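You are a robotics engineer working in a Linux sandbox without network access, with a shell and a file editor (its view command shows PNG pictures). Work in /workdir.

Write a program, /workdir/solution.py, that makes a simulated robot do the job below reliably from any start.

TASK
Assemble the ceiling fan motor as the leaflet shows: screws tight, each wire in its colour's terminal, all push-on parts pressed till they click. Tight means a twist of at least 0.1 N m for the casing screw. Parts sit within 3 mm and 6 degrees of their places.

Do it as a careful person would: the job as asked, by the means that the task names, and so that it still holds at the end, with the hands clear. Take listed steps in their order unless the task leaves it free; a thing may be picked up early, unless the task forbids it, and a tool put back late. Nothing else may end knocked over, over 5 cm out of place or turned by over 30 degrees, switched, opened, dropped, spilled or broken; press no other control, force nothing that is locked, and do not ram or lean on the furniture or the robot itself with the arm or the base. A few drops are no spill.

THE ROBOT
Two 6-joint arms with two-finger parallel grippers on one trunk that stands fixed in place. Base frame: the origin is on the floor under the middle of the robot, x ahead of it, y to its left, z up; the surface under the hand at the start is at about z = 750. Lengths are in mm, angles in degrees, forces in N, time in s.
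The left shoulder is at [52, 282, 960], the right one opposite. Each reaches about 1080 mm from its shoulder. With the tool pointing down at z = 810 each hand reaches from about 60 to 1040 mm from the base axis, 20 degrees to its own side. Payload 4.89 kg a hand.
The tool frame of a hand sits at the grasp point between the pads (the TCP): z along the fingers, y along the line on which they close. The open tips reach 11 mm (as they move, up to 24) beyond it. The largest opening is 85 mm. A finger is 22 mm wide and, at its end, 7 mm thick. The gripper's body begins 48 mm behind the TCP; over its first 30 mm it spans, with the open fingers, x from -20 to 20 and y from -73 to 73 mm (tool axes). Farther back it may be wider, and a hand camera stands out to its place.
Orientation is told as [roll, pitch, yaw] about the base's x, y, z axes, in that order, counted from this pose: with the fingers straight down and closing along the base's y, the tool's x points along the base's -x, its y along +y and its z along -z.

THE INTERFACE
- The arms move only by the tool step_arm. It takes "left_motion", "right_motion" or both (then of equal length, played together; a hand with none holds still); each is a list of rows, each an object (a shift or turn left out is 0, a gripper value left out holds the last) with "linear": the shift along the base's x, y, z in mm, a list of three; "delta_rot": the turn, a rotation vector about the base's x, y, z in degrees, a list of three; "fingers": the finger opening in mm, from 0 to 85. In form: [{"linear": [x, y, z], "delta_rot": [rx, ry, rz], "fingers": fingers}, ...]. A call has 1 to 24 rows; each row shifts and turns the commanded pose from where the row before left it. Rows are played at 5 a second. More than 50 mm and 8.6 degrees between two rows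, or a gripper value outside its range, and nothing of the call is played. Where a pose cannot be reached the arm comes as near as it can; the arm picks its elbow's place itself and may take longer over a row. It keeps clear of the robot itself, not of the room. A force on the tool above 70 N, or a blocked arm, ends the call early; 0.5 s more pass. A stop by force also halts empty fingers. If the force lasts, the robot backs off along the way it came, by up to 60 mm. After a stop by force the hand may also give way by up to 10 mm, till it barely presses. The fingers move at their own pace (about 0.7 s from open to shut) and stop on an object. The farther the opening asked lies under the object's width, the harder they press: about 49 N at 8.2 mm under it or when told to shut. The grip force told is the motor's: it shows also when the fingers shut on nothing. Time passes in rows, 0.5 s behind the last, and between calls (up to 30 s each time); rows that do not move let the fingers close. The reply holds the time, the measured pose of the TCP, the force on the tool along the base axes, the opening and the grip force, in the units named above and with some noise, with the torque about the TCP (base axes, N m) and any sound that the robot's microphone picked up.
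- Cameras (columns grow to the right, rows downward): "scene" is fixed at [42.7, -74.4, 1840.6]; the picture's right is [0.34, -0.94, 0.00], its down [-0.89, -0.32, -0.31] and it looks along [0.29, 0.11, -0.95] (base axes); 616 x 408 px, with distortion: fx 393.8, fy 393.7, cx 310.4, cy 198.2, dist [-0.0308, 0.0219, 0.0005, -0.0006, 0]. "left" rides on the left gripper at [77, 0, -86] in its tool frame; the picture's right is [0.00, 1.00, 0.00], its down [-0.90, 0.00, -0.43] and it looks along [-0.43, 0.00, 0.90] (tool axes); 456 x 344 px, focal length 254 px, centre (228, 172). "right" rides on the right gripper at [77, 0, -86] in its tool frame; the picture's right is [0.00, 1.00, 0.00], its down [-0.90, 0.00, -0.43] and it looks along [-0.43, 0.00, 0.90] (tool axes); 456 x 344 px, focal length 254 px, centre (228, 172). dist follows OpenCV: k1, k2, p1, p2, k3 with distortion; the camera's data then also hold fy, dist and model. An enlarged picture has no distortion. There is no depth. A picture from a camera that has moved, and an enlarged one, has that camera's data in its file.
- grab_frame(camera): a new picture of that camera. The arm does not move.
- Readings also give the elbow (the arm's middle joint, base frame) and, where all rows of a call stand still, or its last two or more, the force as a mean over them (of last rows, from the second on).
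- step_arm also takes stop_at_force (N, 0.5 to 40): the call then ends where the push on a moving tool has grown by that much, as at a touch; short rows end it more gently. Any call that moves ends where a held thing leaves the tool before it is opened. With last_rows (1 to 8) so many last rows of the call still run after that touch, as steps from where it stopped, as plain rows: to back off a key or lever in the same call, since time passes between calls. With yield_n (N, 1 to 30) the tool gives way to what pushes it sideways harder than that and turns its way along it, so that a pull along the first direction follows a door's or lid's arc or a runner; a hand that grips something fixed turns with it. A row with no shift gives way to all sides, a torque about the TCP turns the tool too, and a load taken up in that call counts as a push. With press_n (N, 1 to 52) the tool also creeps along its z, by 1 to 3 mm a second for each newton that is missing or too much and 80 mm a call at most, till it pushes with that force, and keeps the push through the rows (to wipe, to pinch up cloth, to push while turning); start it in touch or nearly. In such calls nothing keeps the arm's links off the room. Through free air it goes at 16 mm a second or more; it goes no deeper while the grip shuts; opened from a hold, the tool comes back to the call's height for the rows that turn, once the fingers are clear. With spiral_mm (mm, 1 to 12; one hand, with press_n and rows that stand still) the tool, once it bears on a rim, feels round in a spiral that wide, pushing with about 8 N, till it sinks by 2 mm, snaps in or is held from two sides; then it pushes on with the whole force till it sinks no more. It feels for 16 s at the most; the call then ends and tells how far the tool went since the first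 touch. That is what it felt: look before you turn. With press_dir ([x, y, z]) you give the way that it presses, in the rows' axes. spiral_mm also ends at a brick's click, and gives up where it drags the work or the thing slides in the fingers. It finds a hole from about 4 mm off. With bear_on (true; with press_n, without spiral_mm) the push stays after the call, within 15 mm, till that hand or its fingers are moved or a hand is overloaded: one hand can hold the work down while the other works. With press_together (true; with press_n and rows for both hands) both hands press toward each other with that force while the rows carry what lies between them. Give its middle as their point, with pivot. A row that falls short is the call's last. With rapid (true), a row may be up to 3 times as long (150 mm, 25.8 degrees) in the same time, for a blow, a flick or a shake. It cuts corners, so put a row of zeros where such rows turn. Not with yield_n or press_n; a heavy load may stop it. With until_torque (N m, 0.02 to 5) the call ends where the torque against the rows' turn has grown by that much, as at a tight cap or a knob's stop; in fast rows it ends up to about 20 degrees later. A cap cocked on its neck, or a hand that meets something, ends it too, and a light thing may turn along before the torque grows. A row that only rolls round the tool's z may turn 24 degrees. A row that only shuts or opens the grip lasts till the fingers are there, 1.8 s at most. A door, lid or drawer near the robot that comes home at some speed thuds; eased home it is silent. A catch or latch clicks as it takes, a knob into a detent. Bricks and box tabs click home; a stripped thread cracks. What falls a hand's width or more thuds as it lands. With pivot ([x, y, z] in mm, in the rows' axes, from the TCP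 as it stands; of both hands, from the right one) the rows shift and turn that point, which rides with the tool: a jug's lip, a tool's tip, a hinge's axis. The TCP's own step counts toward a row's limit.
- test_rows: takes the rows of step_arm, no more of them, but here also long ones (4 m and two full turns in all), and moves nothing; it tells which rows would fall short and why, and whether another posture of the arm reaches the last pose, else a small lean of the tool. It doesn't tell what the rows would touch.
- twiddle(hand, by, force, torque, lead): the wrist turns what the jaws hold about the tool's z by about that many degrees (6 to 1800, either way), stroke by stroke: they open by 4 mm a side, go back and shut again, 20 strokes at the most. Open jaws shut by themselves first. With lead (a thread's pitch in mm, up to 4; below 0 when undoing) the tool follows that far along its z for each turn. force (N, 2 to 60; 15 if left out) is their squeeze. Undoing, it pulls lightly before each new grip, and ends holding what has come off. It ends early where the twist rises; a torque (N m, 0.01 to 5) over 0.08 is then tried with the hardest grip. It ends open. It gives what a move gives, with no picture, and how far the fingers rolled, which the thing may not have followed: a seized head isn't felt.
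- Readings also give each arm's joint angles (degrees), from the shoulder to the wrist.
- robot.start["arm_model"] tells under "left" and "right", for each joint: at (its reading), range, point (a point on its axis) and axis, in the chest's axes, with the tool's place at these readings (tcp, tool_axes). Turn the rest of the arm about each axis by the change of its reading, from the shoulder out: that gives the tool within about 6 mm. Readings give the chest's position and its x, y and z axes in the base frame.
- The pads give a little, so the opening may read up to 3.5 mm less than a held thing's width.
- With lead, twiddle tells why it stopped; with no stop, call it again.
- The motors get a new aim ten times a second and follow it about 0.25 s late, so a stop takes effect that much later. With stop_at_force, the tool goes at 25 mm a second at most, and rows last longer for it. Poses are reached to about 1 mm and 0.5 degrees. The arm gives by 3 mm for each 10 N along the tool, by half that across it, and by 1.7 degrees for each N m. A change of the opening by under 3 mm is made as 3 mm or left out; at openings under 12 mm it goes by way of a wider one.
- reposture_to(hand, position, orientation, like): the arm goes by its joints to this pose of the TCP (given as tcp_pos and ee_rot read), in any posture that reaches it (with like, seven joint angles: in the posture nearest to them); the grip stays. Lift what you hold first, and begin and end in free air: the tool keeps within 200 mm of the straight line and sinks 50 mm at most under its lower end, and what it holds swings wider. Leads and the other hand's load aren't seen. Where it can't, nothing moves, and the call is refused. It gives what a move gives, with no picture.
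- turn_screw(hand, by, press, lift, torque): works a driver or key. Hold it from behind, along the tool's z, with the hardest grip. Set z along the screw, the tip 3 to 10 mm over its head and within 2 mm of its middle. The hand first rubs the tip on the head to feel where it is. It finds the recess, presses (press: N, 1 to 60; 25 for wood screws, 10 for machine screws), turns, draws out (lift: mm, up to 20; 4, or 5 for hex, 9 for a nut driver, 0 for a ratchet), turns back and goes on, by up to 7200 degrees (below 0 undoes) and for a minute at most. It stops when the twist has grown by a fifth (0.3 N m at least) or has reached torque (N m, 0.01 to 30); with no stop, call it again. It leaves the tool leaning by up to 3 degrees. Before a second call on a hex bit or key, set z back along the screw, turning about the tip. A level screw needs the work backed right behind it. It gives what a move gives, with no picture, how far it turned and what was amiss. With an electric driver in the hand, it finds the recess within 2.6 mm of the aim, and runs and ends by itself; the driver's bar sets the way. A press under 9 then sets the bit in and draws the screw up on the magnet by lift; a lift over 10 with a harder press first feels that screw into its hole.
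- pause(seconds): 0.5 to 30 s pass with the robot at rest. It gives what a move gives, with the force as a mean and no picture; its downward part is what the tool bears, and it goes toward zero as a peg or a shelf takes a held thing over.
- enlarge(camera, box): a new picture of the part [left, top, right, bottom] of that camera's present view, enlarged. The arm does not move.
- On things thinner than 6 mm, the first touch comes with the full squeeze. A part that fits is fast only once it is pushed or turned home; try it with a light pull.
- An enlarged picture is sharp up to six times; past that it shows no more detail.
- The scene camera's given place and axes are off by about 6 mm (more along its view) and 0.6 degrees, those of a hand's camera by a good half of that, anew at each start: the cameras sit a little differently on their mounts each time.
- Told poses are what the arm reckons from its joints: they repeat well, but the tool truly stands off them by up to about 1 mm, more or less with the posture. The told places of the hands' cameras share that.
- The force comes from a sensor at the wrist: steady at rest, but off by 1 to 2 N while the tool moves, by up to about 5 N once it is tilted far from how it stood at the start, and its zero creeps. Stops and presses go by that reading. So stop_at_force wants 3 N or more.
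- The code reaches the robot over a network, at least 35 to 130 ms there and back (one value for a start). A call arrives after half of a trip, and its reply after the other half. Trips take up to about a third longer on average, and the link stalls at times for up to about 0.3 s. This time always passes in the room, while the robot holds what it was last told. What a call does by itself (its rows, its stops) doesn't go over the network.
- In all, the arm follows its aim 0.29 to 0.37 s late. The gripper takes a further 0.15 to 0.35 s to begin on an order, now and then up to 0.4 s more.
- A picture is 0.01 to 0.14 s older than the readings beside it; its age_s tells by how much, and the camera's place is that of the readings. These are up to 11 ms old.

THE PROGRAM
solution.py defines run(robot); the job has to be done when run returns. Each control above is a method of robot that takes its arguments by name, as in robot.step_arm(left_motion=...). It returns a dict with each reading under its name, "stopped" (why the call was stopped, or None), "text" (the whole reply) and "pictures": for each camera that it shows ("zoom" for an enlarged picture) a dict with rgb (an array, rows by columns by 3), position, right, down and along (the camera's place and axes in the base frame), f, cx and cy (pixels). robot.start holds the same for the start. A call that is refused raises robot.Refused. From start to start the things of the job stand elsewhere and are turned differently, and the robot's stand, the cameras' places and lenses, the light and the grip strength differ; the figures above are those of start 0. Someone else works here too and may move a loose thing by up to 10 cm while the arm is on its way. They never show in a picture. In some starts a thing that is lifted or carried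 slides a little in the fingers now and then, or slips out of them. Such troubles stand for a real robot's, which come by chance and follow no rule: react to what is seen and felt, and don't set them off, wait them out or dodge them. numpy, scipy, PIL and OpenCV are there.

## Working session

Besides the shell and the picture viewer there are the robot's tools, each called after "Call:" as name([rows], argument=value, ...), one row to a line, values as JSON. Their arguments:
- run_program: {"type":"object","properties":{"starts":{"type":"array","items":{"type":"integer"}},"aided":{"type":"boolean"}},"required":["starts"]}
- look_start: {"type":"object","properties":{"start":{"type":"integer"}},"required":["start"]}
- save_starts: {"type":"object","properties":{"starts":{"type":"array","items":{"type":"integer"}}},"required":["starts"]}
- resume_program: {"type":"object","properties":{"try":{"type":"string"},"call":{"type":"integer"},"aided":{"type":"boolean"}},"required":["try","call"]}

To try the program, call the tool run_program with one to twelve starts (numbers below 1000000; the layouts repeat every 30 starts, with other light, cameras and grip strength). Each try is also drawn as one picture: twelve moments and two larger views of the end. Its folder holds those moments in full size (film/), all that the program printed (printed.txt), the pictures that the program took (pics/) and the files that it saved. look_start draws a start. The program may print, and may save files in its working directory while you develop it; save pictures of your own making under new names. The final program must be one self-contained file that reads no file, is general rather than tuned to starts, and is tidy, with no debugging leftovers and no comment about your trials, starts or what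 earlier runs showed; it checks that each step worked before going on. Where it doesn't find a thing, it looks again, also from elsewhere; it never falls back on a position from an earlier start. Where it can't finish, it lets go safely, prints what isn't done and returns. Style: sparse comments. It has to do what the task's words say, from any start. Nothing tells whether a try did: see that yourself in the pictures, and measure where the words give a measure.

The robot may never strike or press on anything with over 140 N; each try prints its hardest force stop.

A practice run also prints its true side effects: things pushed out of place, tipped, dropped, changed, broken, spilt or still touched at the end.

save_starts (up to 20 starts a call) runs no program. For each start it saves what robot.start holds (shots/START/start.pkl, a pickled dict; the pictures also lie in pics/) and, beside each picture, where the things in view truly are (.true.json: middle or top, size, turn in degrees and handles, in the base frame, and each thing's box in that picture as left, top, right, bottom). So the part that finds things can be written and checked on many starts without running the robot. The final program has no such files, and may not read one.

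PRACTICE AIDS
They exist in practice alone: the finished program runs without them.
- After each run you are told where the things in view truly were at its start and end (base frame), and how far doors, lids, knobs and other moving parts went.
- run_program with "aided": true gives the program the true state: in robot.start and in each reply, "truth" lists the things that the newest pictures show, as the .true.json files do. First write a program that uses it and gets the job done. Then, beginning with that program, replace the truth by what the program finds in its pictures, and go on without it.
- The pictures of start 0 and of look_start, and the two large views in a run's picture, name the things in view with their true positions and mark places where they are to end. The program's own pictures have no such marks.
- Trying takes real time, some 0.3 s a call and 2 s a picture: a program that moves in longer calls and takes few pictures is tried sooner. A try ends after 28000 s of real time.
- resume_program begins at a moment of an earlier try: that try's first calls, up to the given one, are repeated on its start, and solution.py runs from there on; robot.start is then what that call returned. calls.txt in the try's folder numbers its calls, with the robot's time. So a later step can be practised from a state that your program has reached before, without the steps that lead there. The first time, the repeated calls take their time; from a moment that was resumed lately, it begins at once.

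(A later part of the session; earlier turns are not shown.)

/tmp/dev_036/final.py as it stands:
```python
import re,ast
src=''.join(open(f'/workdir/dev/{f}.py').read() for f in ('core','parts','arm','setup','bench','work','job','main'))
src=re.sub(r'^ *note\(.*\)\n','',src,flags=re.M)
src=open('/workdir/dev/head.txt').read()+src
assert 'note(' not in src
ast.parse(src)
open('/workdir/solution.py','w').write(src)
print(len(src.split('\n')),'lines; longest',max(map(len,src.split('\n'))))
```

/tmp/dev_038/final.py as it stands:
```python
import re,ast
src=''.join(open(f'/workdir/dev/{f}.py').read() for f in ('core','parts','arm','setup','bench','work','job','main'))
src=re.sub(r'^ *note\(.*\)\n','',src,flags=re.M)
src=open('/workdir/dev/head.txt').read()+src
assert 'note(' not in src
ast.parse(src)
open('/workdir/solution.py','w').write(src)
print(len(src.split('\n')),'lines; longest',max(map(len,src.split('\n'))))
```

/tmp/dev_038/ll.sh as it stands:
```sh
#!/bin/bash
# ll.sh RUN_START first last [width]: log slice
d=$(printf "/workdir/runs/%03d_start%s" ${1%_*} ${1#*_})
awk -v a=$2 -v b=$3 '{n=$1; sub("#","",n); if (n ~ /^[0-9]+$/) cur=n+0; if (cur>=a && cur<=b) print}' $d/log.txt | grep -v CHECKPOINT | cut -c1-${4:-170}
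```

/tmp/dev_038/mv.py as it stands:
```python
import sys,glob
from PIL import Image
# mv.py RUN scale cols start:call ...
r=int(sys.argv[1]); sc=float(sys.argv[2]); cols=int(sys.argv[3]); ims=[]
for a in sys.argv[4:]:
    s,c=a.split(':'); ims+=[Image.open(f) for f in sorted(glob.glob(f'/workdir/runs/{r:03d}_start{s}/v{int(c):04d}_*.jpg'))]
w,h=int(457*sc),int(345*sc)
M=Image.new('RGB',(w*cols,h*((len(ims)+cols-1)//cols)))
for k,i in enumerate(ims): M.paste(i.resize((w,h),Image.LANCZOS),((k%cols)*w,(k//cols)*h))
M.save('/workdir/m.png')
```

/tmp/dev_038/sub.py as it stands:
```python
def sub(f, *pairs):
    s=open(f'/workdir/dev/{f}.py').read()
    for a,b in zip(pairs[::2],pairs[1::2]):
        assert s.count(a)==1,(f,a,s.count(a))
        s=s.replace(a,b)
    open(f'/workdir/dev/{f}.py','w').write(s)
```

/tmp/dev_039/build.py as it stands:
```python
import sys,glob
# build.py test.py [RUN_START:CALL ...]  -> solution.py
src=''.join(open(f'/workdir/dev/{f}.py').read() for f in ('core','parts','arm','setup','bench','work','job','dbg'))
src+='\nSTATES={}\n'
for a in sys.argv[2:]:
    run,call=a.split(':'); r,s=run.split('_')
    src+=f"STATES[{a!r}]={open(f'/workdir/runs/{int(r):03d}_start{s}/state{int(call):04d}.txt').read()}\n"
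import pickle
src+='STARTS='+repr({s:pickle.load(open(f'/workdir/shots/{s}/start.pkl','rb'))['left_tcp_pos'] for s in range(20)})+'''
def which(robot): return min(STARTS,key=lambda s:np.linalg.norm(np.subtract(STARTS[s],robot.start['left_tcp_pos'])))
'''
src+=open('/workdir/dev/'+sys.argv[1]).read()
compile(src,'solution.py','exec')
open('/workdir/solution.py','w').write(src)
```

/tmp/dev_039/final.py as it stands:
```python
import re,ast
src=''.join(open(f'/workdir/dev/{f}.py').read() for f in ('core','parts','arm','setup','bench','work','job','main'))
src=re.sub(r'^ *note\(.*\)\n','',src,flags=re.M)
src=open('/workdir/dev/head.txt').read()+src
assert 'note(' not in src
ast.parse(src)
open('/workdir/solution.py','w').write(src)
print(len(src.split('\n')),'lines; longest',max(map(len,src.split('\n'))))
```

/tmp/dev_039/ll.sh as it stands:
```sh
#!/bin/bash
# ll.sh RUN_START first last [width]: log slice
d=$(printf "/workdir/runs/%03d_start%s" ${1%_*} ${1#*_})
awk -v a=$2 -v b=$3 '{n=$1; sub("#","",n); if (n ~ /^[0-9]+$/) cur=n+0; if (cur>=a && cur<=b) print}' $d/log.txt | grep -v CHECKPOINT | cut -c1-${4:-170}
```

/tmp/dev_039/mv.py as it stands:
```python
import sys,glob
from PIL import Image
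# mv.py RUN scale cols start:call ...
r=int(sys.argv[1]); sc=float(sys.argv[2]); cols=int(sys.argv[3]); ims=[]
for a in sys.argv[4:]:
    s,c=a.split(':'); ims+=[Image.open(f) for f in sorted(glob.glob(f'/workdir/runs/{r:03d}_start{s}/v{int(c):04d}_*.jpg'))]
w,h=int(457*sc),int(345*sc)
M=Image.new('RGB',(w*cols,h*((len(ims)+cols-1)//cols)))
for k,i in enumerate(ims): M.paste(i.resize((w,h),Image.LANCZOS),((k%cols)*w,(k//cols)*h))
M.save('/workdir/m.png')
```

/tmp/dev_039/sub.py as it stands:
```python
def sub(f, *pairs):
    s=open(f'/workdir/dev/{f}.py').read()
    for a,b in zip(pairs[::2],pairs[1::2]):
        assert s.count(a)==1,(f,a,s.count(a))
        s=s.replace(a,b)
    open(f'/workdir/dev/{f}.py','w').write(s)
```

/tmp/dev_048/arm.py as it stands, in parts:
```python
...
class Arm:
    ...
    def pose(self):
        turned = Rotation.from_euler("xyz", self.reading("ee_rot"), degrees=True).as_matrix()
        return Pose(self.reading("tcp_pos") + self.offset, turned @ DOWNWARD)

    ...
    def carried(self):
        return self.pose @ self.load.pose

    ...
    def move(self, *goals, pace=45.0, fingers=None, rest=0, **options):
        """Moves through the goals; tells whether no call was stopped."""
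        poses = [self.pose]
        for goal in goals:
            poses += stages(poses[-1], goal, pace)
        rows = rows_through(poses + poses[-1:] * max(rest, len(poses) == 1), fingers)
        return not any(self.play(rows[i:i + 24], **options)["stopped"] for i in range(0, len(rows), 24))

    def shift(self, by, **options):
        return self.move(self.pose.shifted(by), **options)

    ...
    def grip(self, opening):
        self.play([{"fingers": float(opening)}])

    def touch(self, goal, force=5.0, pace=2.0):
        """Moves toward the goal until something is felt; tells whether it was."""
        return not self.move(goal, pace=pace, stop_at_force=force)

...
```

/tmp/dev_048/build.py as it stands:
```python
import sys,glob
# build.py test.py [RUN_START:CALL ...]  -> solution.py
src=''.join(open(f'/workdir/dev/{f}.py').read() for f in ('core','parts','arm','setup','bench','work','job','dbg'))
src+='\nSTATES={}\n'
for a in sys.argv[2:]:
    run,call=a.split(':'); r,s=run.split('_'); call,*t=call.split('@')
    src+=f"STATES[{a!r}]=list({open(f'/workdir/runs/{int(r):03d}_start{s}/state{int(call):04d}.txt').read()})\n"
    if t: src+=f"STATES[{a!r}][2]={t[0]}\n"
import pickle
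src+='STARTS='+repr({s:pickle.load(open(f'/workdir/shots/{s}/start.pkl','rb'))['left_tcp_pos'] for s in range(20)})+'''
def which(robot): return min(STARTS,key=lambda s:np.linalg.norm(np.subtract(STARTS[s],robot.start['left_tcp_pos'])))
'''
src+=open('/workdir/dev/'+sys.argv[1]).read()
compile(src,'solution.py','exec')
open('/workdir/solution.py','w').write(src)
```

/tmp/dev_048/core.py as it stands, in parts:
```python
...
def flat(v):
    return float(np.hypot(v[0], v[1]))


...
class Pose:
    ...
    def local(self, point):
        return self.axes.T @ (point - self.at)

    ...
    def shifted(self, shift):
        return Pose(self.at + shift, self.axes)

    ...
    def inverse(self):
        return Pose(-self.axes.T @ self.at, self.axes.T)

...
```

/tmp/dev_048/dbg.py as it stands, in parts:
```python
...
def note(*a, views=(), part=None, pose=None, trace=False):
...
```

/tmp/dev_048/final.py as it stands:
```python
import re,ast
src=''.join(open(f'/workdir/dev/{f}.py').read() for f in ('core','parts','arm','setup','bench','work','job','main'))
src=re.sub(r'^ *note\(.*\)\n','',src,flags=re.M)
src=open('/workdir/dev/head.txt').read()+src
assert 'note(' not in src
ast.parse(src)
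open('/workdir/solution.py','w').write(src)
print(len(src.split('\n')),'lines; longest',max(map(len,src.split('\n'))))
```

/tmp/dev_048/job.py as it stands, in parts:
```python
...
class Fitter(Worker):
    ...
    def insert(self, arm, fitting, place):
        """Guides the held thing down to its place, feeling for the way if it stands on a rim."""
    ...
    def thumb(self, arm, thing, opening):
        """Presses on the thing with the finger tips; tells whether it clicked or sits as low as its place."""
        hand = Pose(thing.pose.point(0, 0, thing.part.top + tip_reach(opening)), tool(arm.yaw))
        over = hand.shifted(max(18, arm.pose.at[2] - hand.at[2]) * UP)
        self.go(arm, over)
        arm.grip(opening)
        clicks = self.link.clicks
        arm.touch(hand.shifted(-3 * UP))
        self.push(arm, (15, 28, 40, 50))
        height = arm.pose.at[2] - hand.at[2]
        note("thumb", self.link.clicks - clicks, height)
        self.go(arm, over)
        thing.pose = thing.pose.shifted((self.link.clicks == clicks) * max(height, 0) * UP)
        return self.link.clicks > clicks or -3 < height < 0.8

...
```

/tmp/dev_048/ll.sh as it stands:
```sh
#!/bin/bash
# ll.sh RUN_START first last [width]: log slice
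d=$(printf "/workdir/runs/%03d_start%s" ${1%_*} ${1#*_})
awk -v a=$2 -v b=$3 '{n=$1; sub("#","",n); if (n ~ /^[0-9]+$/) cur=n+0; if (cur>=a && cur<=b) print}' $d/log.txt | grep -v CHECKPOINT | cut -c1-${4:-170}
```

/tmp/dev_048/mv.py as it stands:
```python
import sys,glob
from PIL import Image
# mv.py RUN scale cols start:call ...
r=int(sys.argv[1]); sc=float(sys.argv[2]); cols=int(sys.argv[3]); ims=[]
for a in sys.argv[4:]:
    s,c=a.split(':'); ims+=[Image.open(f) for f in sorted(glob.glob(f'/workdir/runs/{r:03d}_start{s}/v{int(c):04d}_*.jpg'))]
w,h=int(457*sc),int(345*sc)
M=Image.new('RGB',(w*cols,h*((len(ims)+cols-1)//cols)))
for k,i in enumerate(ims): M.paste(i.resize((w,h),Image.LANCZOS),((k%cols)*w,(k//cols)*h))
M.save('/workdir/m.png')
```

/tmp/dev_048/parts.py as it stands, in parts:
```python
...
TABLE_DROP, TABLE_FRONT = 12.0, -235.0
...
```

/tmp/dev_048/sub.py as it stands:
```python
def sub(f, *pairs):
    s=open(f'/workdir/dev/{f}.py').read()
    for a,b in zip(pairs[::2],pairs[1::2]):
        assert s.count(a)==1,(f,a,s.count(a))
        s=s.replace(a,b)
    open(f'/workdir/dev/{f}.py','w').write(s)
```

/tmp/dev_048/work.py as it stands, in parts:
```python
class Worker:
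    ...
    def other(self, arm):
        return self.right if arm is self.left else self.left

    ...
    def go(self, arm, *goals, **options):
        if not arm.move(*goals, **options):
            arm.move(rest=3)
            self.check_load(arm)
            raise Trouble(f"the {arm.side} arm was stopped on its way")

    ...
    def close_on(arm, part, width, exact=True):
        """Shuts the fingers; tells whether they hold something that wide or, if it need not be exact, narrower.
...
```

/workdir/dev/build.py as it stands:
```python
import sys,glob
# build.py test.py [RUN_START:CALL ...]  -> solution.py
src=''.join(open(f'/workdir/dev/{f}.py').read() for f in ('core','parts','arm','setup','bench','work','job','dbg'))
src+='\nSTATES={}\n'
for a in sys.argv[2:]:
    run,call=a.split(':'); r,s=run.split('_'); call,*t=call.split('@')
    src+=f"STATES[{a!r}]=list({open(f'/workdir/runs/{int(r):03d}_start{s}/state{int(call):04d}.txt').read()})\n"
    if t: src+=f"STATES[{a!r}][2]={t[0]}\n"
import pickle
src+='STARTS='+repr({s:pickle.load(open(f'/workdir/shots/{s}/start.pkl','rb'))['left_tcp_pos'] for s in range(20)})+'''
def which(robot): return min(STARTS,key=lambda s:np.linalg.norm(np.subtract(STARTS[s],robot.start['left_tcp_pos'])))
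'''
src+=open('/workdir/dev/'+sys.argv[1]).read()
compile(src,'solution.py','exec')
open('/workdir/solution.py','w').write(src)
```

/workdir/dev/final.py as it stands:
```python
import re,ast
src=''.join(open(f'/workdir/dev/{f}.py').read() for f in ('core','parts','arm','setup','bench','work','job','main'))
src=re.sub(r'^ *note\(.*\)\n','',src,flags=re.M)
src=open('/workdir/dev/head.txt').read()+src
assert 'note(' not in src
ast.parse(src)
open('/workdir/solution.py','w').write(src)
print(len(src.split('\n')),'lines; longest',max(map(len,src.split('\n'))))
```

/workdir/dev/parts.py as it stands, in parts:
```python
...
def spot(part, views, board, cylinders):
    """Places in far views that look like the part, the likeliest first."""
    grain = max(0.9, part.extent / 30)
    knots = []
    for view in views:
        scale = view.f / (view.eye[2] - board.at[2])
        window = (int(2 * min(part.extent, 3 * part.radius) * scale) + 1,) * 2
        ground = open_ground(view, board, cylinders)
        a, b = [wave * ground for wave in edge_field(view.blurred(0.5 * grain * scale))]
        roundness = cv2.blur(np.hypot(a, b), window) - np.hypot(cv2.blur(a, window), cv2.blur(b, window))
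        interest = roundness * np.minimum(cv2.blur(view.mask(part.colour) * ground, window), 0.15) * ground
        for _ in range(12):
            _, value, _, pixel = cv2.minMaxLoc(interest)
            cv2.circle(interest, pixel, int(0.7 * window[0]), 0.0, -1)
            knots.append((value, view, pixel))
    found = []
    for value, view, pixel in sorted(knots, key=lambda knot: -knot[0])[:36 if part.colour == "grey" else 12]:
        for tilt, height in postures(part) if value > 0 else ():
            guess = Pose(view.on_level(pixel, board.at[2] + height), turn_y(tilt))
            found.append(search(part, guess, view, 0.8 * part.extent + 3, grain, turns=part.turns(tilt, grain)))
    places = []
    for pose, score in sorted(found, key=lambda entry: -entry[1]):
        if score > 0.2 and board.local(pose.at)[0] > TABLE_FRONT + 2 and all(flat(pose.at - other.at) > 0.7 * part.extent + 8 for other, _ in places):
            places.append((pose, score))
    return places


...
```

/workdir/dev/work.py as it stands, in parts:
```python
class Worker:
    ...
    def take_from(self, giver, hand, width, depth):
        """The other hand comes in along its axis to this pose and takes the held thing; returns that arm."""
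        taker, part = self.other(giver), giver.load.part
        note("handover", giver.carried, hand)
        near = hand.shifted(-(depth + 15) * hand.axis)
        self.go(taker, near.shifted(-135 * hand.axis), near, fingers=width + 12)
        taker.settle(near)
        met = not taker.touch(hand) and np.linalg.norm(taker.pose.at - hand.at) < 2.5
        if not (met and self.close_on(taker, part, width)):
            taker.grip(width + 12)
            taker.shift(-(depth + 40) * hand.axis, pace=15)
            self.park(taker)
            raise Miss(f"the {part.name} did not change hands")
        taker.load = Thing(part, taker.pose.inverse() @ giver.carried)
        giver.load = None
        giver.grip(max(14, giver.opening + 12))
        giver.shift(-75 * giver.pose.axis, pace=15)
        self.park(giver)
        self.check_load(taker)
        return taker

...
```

```bash
cd /workdir && python3 - <<'E'
import sys; sys.path.insert(0,'dev')
from sub import sub
sub('work','''        met = not taker.touch(hand) and np.linalg.norm(taker.pose.at - hand.at) < 2.5
        if not (met and self.close_on(taker, part, width)):
            taker.grip(width + 12)
            taker.shift(''','''        for deeper in np.outer((0, 2), hand.axis):  # fingers that come short ride up over a screw's head
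            taker.touch(hand.shifted(deeper))
            if np.linalg.norm(taker.pose.at - hand.at - deeper) < 2.5 and self.close_on(taker, part, width):
                break
            taker.grip(width + 12)
        else:
            taker.shift(''','''taker.pose.inverse() @ giver.carried)''','''taker.pose.inverse() @ giver.carried.shifted(deeper))''')
sub('job','''        height = arm.pose.at[2] - hand.at[2]
        note(''','''        height = arm.pose.at[2] - hand.at[2]
        note(''') if 0 else None
sub('parts','''        if score > 0.2 and board.local(pose.at)[0] > TABLE_FRONT + 2 and all(flat(pose.at - other.at) > 0.7 * part.extent + 8 for other, _ in places):
''','''        fresh = all(flat(pose.at - other.at) > 0.7 * part.extent + 8 for other, _ in places)
        if fresh and score > 0.2 and board.local(pose.at)[0] > TABLE_FRONT + 2:
''')
E
grep -n "def thumb" -A18 dev/job.py; cat dev/x6.py; ls runs/048_start192 | grep state
```

```text
239:    def thumb(self, arm, thing, opening):
240-        """Presses on the thing with the finger tips; tells whether it clicked or sits as low as its place."""
241-        hand = Pose(thing.pose.point(0, 0, thing.part.top + tip_reach(opening)), tool(arm.yaw))
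242-        over = hand.shifted(max(18, arm.pose.at[2] - hand.at[2]) * UP)
243-        self.go(arm, over)
244-        arm.grip(opening)
245-        clicks = self.link.clicks
246-        arm.touch(hand.shifted(-3 * UP))
247-        self.push(arm, (15, 28, 40, 50))
248-        height = arm.pose.at[2] - hand.at[2]
249-        note("thumb", self.link.clicks - clicks, height)
250-        self.go(arm, over)
251-        thing.pose = thing.pose.shifted((self.link.clicks == clicks) * max(height, 0) * UP)
252-        return self.link.clicks > clicks or -3 < height < 0.8
253-
254-    def sits_well(self, thing, options):
255-        place, part = thing.pose, thing.part
256-        shown = {SCREW: SCREW_HEAD, SPACER: round_shaft(SPACER)}.get(part, part)
257-        pose = self.measure(shown, place.shifted((part.top - shown.top) * UP), **options)


def run(robot):
    import traceback
    key = next((k for k in STATES if robot.start['t'] > 1 and abs(STATES[k][2] - robot.start['t']) < 1.5), None)
    j, first = (restore(robot, STATES[key]), STATES[key][3]) if key else (Fitter(Spy(robot)), 0)
    if not hasattr(j, 'turned'): j.turned = dict.fromkeys(SCREW_YAWS, 0.0)
    try:
        for i, (name, step, *arguments) in list(enumerate(j.steps()))[first:]:
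            if i in SKIP.get(which(robot) if not key else key, ()): continue
            note('STEP', i, name); step(*arguments); checkpoint(j, i + 1)
        note('DONE')
    except Exception as e:
        note('FAILED', repr(e), trace=not isinstance(e, Stuck)); print('FAILED', i, name, repr(e))
        for arm in j.arms: note('view', views=[arm.picture()])
    j.withdraw()
SKIP = {}
state0054.txt
state0086.txt
state0119.txt
state0153.txt
state0195.txt
state0236.txt
state0266.txt
state0313.txt
state0437.txt
state0506.txt
state0582.txt
state0637.txt
state0698.txt
state0720.txt
state0743.txt
state0771.txt
state0813.txt
state0819.txt
state0862.txt
state0889.txt
state0917.txt
state0948.txt
state0984.txt
state0990.txt
```

```bash
cd /workdir && python3 - <<'E'
import sys; sys.path.insert(0,'dev')
from sub import sub
sub('job','''        self.go(arm, over)
        thing.pose = thing.pose.shifted(''','''        if not arm.move(over):  # fingers that spring back end the move like a lost hold
            self.go(arm, over)
        thing.pose = thing.pose.shifted(''')
E
sed 's/note(.DONE.)/note("DONE")/; s/list(enumerate(j.steps()))\[first:\]/list(enumerate(j.steps()))[first:first+2]/' dev/x6.py > dev/x12.py; python3 dev/build.py x12.py 48_192:313; tail -5 runs/048_start192/calls.txt | cut -c1-150; ls runs | tail -3
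```

```text
988 2309.8 s enlarge
989 2311.8 s step_arm
990 2311.9 s enlarge
991 2314.3 s step_arm
992 2318.3 s step_arm
048_start192
048_start197
048_start199
```

Call:
resume_program(try="048_start192", call=313)

```text
start 192: the program ran to its end; ended at 883 s after 184 calls; force stops 0; side effects: none; picture: runs/049_start192/film.png
truly, at the start (base frame, mm): fan rotor middle [502.0, -259.0, 773.0], turned 10.0 degrees; wound stator middle [285.0, -248.0, 824.0], turned -159.0 degrees; brass spacer middle [311.0, 382.0, 770.0], turned 115.0 degrees; upper fan casing middle [493.0, 286.0, 784.0], turned -102.0 degrees; stop collar middle [314.0, 110.0, 775.0], turned -90.0 degrees; red-sealed bearing middle [314.0, 305.0, 775.0], turned -90.0 degrees; blue-sealed bearing middle [314.0, 235.0, 775.0], turned -90.0 degrees; casing screw middle [343.0, 18.0, 766.0], turned -84.0 degrees; casing screw middle [372.0, 75.0, 766.0], turned 169.0 degrees; nylon terminal holder middle [303.0, -108.0, 771.0], turned -78.0 degrees; running capacitor middle [276.0, -359.0, 776.0], turned 28.0 degrees; red wire tail middle [474.0, -370.0, 798.0], turned -90.0 degrees; blue wire tail middle [384.0, -370.0, 798.0], turned -90.0 degrees; black wire tail middle [429.0, -370.0, 798.0], turned -90.0 degrees; rubber shaft cap middle [611.0, -108.0, 770.0], turned -159.0 degrees; fan leaflet middle [769.0, -72.0, 883.0], turned -94.0 degrees
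truly, at the end (base frame, mm): wound stator middle [464.0, -40.0, 829.0], turned -69.0 degrees; upper fan casing middle [464.0, -39.0, 811.0], turned -90.0 degrees; stop collar middle [314.0, 110.0, 775.0], turned -90.0 degrees; blue-sealed bearing middle [464.0, -39.0, 831.0], turned -90.0 degrees; casing screw middle [421.0, -116.0, 796.0], turned -59.0 degrees; casing screw middle [551.0, -40.0, 796.0], turned -110.0 degrees; casing screw middle [420.0, 35.0, 796.0], turned 26.0 degrees; nylon terminal holder middle [303.0, -108.0, 771.0], turned -78.0 degrees; running capacitor middle [276.0, -359.0, 776.0], turned 28.0 degrees; red wire tail middle [474.0, -370.0, 798.0], turned -90.0 degrees; blue wire tail middle [384.0, -370.0, 798.0], turned -90.0 degrees; black wire tail middle [429.0, -370.0, 798.0], turned -90.0 degrees; rubber shaft cap middle [611.0, -108.0, 770.0], turned -159.0 degrees
```

```bash
cd /workdir && grep -A14 handover runs/049_start192/log.txt | cut -c1-170; grep TROUBLE runs/049_start192/log.txt; python3 dev/final.py; python3 -m pyflakes solution.py 2>&1 | head; cp -r dev /tmp/dev_050
```

```text
#338 t570 handover <503.8,167.5,895.4 t44.4 b-90 y-88.2> <499.8,147.1,916.2 t135.6 b90 y179.9>
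  339 R16  f=23 p[499.5,133.6,929.7] r[44.3,-0.1,0.0] F[-0.6,0.1,-1.8] op23.1 g0 
  340 R2  p[499.5,133.8,930.4] r[44.4,0.0,-0.1] F[-1.3,-0.4,-2.4] op23.1 g0 
  341 R2  p[499.9,132.6,930.4] r[44.4,0.0,-0.1] F[-1.3,-0.2,-2.9] op23.1 g0 
  342 R11 stop_at_force=5.0 p[500.0,147.4,915.3] r[44.3,0.0,-0.1] F[-0.5,-0.3,-1.5] op23.1 g0 
  343 R1  f=0 p[499.9,148.1,916.1] r[44.5,-0.1,0.3] F[-1.1,1.9,0.1] op10.6 g54 
  344 R1  p[500.0,148.1,916.1] r[44.5,-0.1,0.3] F[-1.3,1.8,-0.2] op10.6 g54 
  345 L1  f=16 p[502.8,187.6,907.4] r[-0.2,-35.1,-89.9] F[-0.3,-1.7,0.6] op15.8 g0 
  346 L5  p[502.7,231.2,969.2] r[-0.1,-35.2,-89.8] F[-0.4,-1.7,0.5] op15.8 g0 
  347 L15  p[430.0,359.8,1440.2] r[-0.1,0.0,-0.3] F[-0.6,0.6,0.1] op15.8 g0 
  349 R12  p[419.9,38.5,867.1] r[0.0,0.1,-60.0] F[-0.2,0.5,-0.5] op10.6 g54 
#350 t594 in hand screw <-3.4,-1.7,28.4 t179.8 b16 y-57.3> <-3.2,-0.2,29.1 t179.8 b134 y-180.0> 0.98
  351 R2  p[418.4,37.8,867.3] r[0.0,0.1,-60.0] F[0.1,0.2,-0.6] op10.6 g54 
  352 R22 stop_at_force=8 p[418.3,38.0,825.3] r[0.2,-0.2,-60.0] F[-2.0,0.9,0.5] op10.6 g54 
#352 t600 insert 0.59 [418.4,38.2,824.8]
--
#392 t660 handover <503.3,-267.7,896.0 t45.5 b90 y89.2> <499.3,-246.9,916.4 t134.5 b-90 y179.7>
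  393 L18  f=23 p[500.0,-232.9,929.8] r[-45.2,0.1,-0.4] F[-0.9,-1.7,1.9] op22.8 g0 
  394 L2  p[500.1,-232.9,931.0] r[-45.7,0.2,0.1] F[-0.7,-1.1,1.6] op22.8 g0 
  395 L2  p[499.3,-232.5,929.9] r[-45.3,0.0,0.1] F[-1.0,-1.3,1.6] op22.8 g0 
  396 L10 stop_at_force=5.0 p[499.4,-245.5,918.4] r[-45.3,0.0,0.2] F[-0.9,1.9,3.8] op22.8 g0 
  397 L1  f=0 p[499.3,-245.6,919.4] r[-45.5,-0.2,-0.1] F[-1.0,1.2,6.1] op0.0 g43 
  398 L1  p[499.3,-245.6,919.4] r[-45.5,-0.2,-0.1] F[-0.9,1.5,6.1] op0.0 g43 
  399 L1  f=23 p[498.7,-246.2,917.6] r[-45.5,-0.2,-0.1] F[-1.0,0.4,2.7] op23.1 g0 
  400 L2 stop_at_force=5.0 p[499.9,-247.6,915.8] r[-45.5,0.2,-0.1] F[-1.4,2.6,4.9] op23.1 g0 
  401 L1  f=0 p[499.9,-246.5,917.9] r[-45.4,0.1,-0.1] F[-0.6,-0.4,1.4] op0.0 g39 stopped in row 1 (left hand): the held thing left the tool; the commanded pose is now the
  402 L1  p[499.9,-246.5,917.8] r[-45.4,0.2,-0.1] F[-0.9,-0.9,1.3] op0.0 g39 
  403 L1  f=23 p[499.9,-246.4,917.9] r[-45.4,0.2,-0.1] F[-0.5,-0.9,1.1] op22.8 g0 
  404 L3  p[499.5,-214.6,948.8] r[-45.5,0.2,-0.1] F[-0.8,-1.7,0.6] op22.8 g0 
  405 L21  p[430.0,360.3,1441.2] r[-0.1,-0.3,0.1] F[-0.6,-0.4,-0.3] op22.8 g0 
#405 t687 TROUBLE Miss('the screw did not change hands')
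--
#415 t710 handover <504.2,-266.7,894.4 t45.1 b90 y89.3> <500.1,-246.1,915.0 t134.9 b-90 y-179.7>
  416 L18  f=23 p[500.6,-231.8,929.0] r[-44.8,0.0,-0.3] F[-0.9,-1.5,1.6] op22.8 g0 
  417 L2  p[500.3,-232.9,928.8] r[-45.4,0.1,0.3] F[-0.5,-1.8,1.3] op22.8 g0 
  418 L2  p[500.6,-231.9,928.6] r[-45.1,-0.5,0.3] F[-0.8,-1.6,0.8] op22.8 g0 
  419 L10 stop_at_force=5.0 p[500.4,-244.2,917.0] r[-44.9,-0.1,-0.2] F[-0.5,-0.5,2.3] op22.8 g0 TOUCH
  420 L1  f=23 p[500.4,-244.2,917.0] r[-44.9,-0.1,-0.2] F[-0.8,-0.7,2.2] op22.8 g0 
  421 L3 stop_at_force=5.0 p[500.2,-244.8,916.0] r[-44.9,-0.1,-0.2] F[-0.5,-0.8,2.1] op22.8 g0 TOUCH
  422 L1  f=23 p[500.2,-244.8,916.1] r[-44.9,-0.1,-0.2] F[-0.6,-1.0,1.9] op22.8 g0 
  423 L3  p[500.2,-213.2,947.1] r[-44.9,-0.1,-0.2] F[0.0,-1.1,1.6] op22.8 g0 
  424 L21  p[429.1,360.0,1440.0] r[-0.3,0.0,0.2] F[0.1,-0.3,0.3] op22.8 g0 
#424 t731 TROUBLE Miss('the screw did not change hands')
  425 R16  p[429.7,-360.0,1440.3] r[0.0,-0.2,-0.1] F[-0.2,0.5,-0.1] op4.3 g50 
  427 L24  f=85 p[475.6,-110.7,946.4] r[0.2,-0.2,-27.5] F[-0.2,0.2,0.2] op85.1 g0 
  428 L5  p[479.7,-149.4,881.5] r[0.1,-0.3,-30.0] F[0.2,1.2,0.6] op85.1 g0 
  430 L5  f=85 p[422.8,-116.5,874.2] r[0.0,0.1,-30.0] F[1.0,0.0,0.0] op85.1 g0 
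--
#434 t754 handover <502.7,-267.0,894.5 t45.1 b90 y89.3> <498.7,-246.3,915.1 t134.9 b-90 y-179.7>
  435 L18  f=23 p[498.6,-232.6,929.0] r[-45.1,-0.1,0.2] F[-0.7,-1.8,1.5] op23.1 g0 
  436 L10 stop_at_force=5.0 p[499.2,-244.7,917.3] r[-45.2,-0.1,0.3] F[-0.6,-0.8,2.1] op23.1 g0 TOUCH
  437 L1  f=23 p[499.2,-244.7,917.4] r[-45.2,-0.1,0.3] F[-0.6,-0.7,2.3] op23.1 g0 
  438 L3 stop_at_force=5.0 p[499.1,-245.3,915.8] r[-45.2,-0.1,-0.2] F[-1.3,-0.3,2.3] op23.1 g0 TOUCH
  439 L1  f=23 p[499.1,-245.3,915.9] r[-45.2,-0.1,-0.2] F[-1.4,-0.5,2.0] op23.1 g0 
  440 L3  p[498.9,-213.4,947.4] r[-45.2,-0.1,-0.2] F[-1.7,-2.0,1.6] op23.1 g0 
  441 L21  p[429.9,359.4,1440.2] r[0.2,0.0,0.2] F[0.5,0.5,-0.3] op23.1 g0 
#441 t772 TROUBLE Miss('the screw did not change hands')
  442 R24  p[504.5,-251.7,810.9] r[0.1,0.4,-89.9] F[0.4,0.5,0.8] op4.3 g50 
  443 R14 stop_at_force=5.0 p[503.8,-251.8,789.6] r[-0.1,-0.1,-89.9] F[0.0,0.0,1.3] op4.3 g50 TOUCH
  444 R1  p[503.7,-251.8,789.6] r[-0.1,0.0,-89.9] F[-0.2,0.0,0.7] op4.3 g50 
  445 R1  f=12 p[503.9,-251.8,790.1] r[-0.1,0.0,-89.9] F[-0.2,-0.1,0.6] op12.9 g0 
  446 R2  p[503.4,-251.8,807.1] r[0.0,0.0,-89.9] F[0.7,0.5,-0.2] op12.9 g0 
  447 R18  p[429.9,-359.9,1439.6] r[-0.3,-0.4,-0.3] F[-0.1,0.9,-1.0] op12.9 g0 
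--
#474 t838 handover <502.1,-266.7,894.4 t43.8 b90 y89.2> <498.2,-246.5,915.5 t136.2 b-90 y179.3>
  475 L18  f=23 p[498.4,-232.7,929.3] r[-43.8,0.3,0.0] F[-1.1,-1.0,1.7] op23.1 g0 
  476 L2  p[498.0,-232.9,929.8] r[-43.7,0.3,0.1] F[-1.3,-1.1,1.8] op23.1 g0 
  477 L10 stop_at_force=5.0 p[498.4,-246.8,916.0] r[-43.7,0.2,-0.4] F[-0.4,-1.0,1.7] op23.1 g0 
  478 L1  f=0 p[498.3,-246.7,915.9] r[-43.7,0.3,-0.4] F[-0.5,-0.7,1.5] op10.6 g54 
  479 L1  p[498.3,-246.7,915.9] r[-43.7,0.2,-0.4] F[-0.4,-0.8,1.4] op10.6 g54 
  480 R1  f=17 p[503.0,-286.0,906.8] r[0.0,-35.0,90.1] F[-1.1,1.0,-1.4] op16.8 g0 
  481 R5  p[502.6,-328.5,967.9] r[-0.1,-35.0,90.1] F[-1.6,1.3,-2.1] op16.8 g0 
  482 R15  p[429.6,-359.9,1440.5] r[0.0,-0.1,0.0] F[0.1,0.1,-0.7] op16.8 g0 
  484 L12  p[417.8,-120.0,868.5] r[0.1,0.0,59.8] F[0.5,-0.4,-0.3] op10.6 g53 
#485 t860 in hand screw <-4.7,0.1,29.3 t179.7 b18 y124.9> <-4.6,0.1,30.3 t179.6 b47 y-176.0> 0.99
  486 L2  p[419.0,-119.4,868.6] r[0.0,0.5,60.3] F[0.0,0.0,-0.1] op10.6 g53 
  487 L2  p[418.5,-119.4,867.8] r[0.4,0.1,59.8] F[-0.2,-0.1,-0.5] op10.6 g53 
  488 L21 stop_at_force=8 p[418.6,-119.8,826.0] r[0.4,0.5,59.8] F[-0.9,0.5,0.1] op10.6 g54 TOUCH
#488 t868 insert -0.08 [418.7,-119.5,826.1]
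#405 t687 TROUBLE Miss('the screw did not change hands')
#424 t731 TROUBLE Miss('the screw did not change hands')
#441 t772 TROUBLE Miss('the screw did not change hands')
2049 lines; longest 133
python3.13: No module named pyflakes
```

```bash
cd /workdir && bash dev/ll.sh 49_192 376 392 170; bash dev/ll.sh 49_192 460 474 170;  grep "in hand" runs/049_start192/log.txt; python3 dev/mv.py 49 1 3 192:338 192:392 192:415 192:434 192:474
```

```text
  376 L7  p[270.3,130.1,1480.0] r[0.0,-0.2,0.2] F[0.5,0.4,-0.9] op15.8 g0 
  378 R24  f=85 p[346.3,159.6,973.6] r[-0.2,-0.1,-0.1] F[0.1,-0.1,0.2] op85.1 g0 
  379 R8  p[328.3,266.6,851.9] r[-0.1,-0.1,-0.1] F[0.2,0.5,0.3] op85.1 g0 
  381 R6  f=85 p[262.3,265.8,834.4] r[-0.1,-0.1,-0.1] F[0.1,0.5,0.8] op85.1 g0 
#382 t635 inspect screw right <260.7,266.1,763.5 t66.1 b-38 y-38.6> 0.82
#383 t635 pick screw right <253.8,271.4,786.8 t180.0 b0 y142.2> 5.70 17.70 11.53
  384 R6  f=18 p[253.5,271.4,804.1] r[0.2,-0.1,-37.8] F[-0.5,0.2,-0.1] op17.2 g0 
  385 R12 stop_at_force=4 p[253.9,271.5,785.6] r[0.3,0.0,-37.8] F[0.4,0.5,0.0] op17.2 g0 TOUCH
  386 R1  p[253.4,271.5,786.7] r[0.2,0.0,-37.8] F[-0.1,0.2,-0.2] op17.2 g0 
  387 R1  f=0 p[253.4,271.8,787.1] r[-0.1,0.2,-37.8] F[0.1,0.0,-0.3] op5.0 g50 
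  388 R1  p[253.4,271.8,787.0] r[-0.1,0.2,-37.8] F[-0.1,0.3,-0.1] op5.0 g50 
  389 R5  p[253.5,272.0,811.2] r[-0.1,0.2,-37.8] F[0.5,-0.4,-0.4] op5.0 g50 
  390 R23  p[503.3,-284.6,914.6] r[0.0,-20.9,89.9] F[-0.6,0.6,-2.3] op5.0 g50 
  391 L7  p[429.7,359.4,1440.7] r[-0.2,-0.1,0.2] F[0.2,0.4,0.0] op15.8 g0 
#392 t660 in hand screw <-9.3,-0.0,23.5 t114.1 b-180 y-0.6> <-9.4,-0.1,23.5 t113.6 b-180 y-0.7> 0.75
#392 t660 handover <503.3,-267.7,896.0 t45.5 b90 y89.2> <499.3,-246.9,916.4 t134.5 b-90 y179.7>
  461 R6  f=85 p[506.0,-260.6,837.0] r[0.1,0.2,0.1] F[0.1,0.3,0.1] op84.8 g0 
#462 t811 inspect screw right <505.0,-258.1,765.2 t80.0 b-87 y-88.0> 0.83
#463 t811 pick screw right <504.5,-248.7,786.8 t180.0 b0 y92.7> 5.70 17.70 2.91
  464 R12  f=18 p[505.1,-248.4,804.3] r[-0.3,-0.2,-87.3] F[-0.4,0.1,0.0] op17.5 g0 
  465 R2  p[505.0,-248.4,804.3] r[0.2,0.0,-87.3] F[-0.5,0.2,0.4] op17.5 g0 
  466 R2  p[503.9,-248.8,804.2] r[0.2,0.0,-87.2] F[0.4,0.2,0.3] op17.5 g0 
  467 R12 stop_at_force=4 p[504.7,-249.2,786.0] r[-0.2,0.2,-87.3] F[-0.3,0.7,0.9] op17.5 g0 TOUCH
  468 R1  p[504.6,-249.4,786.7] r[-0.2,0.2,-87.3] F[0.2,0.8,0.1] op17.5 g0 
  469 R1  f=0 p[504.5,-249.4,786.7] r[-0.2,0.2,-87.3] F[0.3,0.7,0.3] op5.0 g50 
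  470 R1  p[504.6,-249.3,786.7] r[-0.2,0.2,-87.3] F[0.4,0.8,0.1] op5.0 g51 
  471 R5  p[504.9,-249.3,812.3] r[-0.2,0.2,-87.3] F[0.7,0.0,0.1] op5.0 g51 
  472 R24  p[502.2,-285.9,906.5] r[0.0,-35.0,89.8] F[-0.6,1.2,-1.4] op5.0 g50 
  473 R1  p[502.2,-285.8,906.6] r[0.0,-35.0,89.7] F[-0.7,1.2,-1.5] op5.0 g50 
#474 t838 in hand screw <-8.8,0.0,21.5 t100.2 b-180 y-0.5> <-8.6,0.3,21.0 t101.2 b-180 y-0.5> 0.97
#474 t838 handover <502.1,-266.7,894.4 t43.8 b90 y89.2> <498.2,-246.5,915.5 t136.2 b-90 y179.3>
#338 t570 in hand screw <-9.9,0.3,22.6 t99.7 b-180 y2.1> <-9.8,0.2,22.0 t100.4 b-180 y2.0> 0.94
#350 t594 in hand screw <-3.4,-1.7,28.4 t179.8 b16 y-57.3> <-3.2,-0.2,29.1 t179.8 b134 y-180.0> 0.98
#392 t660 in hand screw <-9.3,-0.0,23.5 t114.1 b-180 y-0.6> <-9.4,-0.1,23.5 t113.6 b-180 y-0.7> 0.75
#415 t710 in hand screw <-9.4,-0.1,23.5 t113.6 b-180 y-0.7> <-9.0,-0.2,24.4 t113.4 b-180 y-0.7> 0.74
#434 t754 in hand screw <-9.0,-0.2,24.4 t113.4 b-180 y-0.7> <-8.9,-0.3,25.1 t113.3 b-180 y-0.7> 0.75
#474 t838 in hand screw <-8.8,0.0,21.5 t100.2 b-180 y-0.5> <-8.6,0.3,21.0 t101.2 b-180 y-0.5> 0.97
#485 t860 in hand screw <-4.7,0.1,29.3 t179.7 b18 y124.9> <-4.6,0.1,30.3 t179.6 b47 y-176.0> 0.99
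```

View /workdir/m.png

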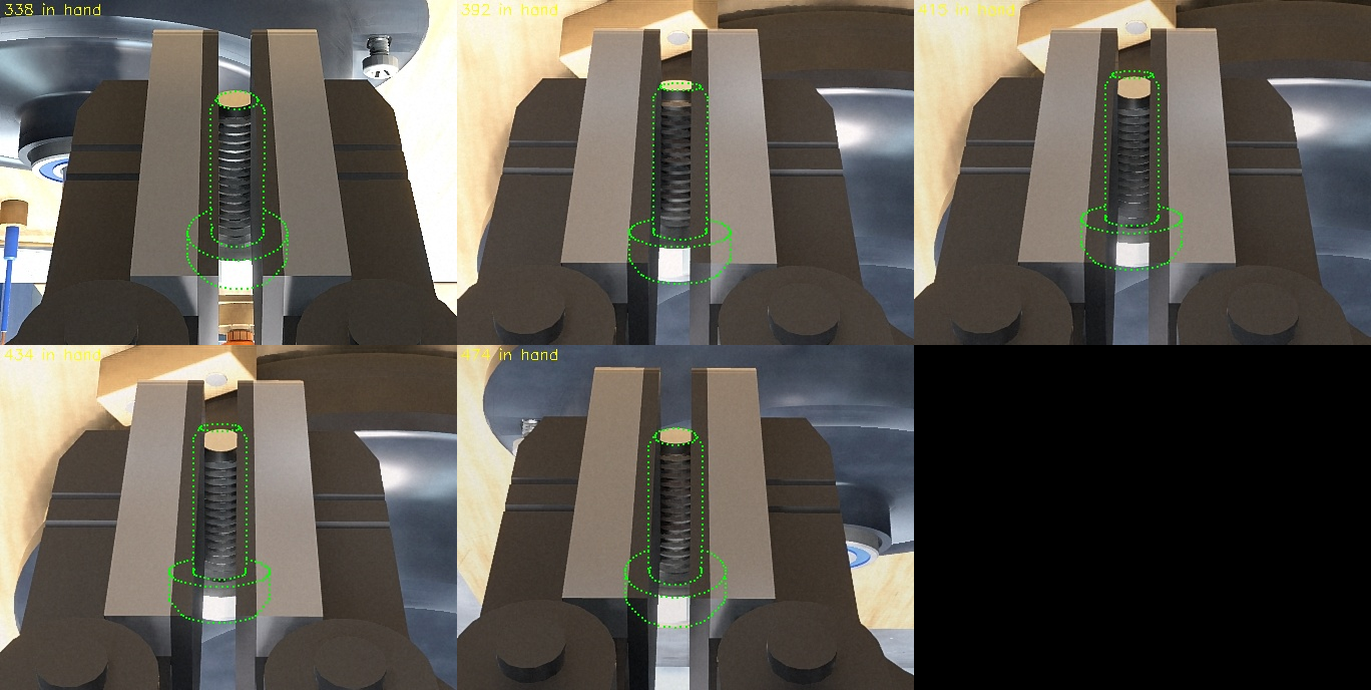

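```bash
cd /workdir && python3 - <<'E'
import sys; sys.path.insert(0,'dev')
from sub import sub
sub('parts','waist=(-9.5, 5.7)','waist=(-10.5, 5.7)')
E
python3 dev/final.py; rm -rf /tmp/dev_050; cp -r dev /tmp/dev_050
```

```text
2049 lines; longest 133
```

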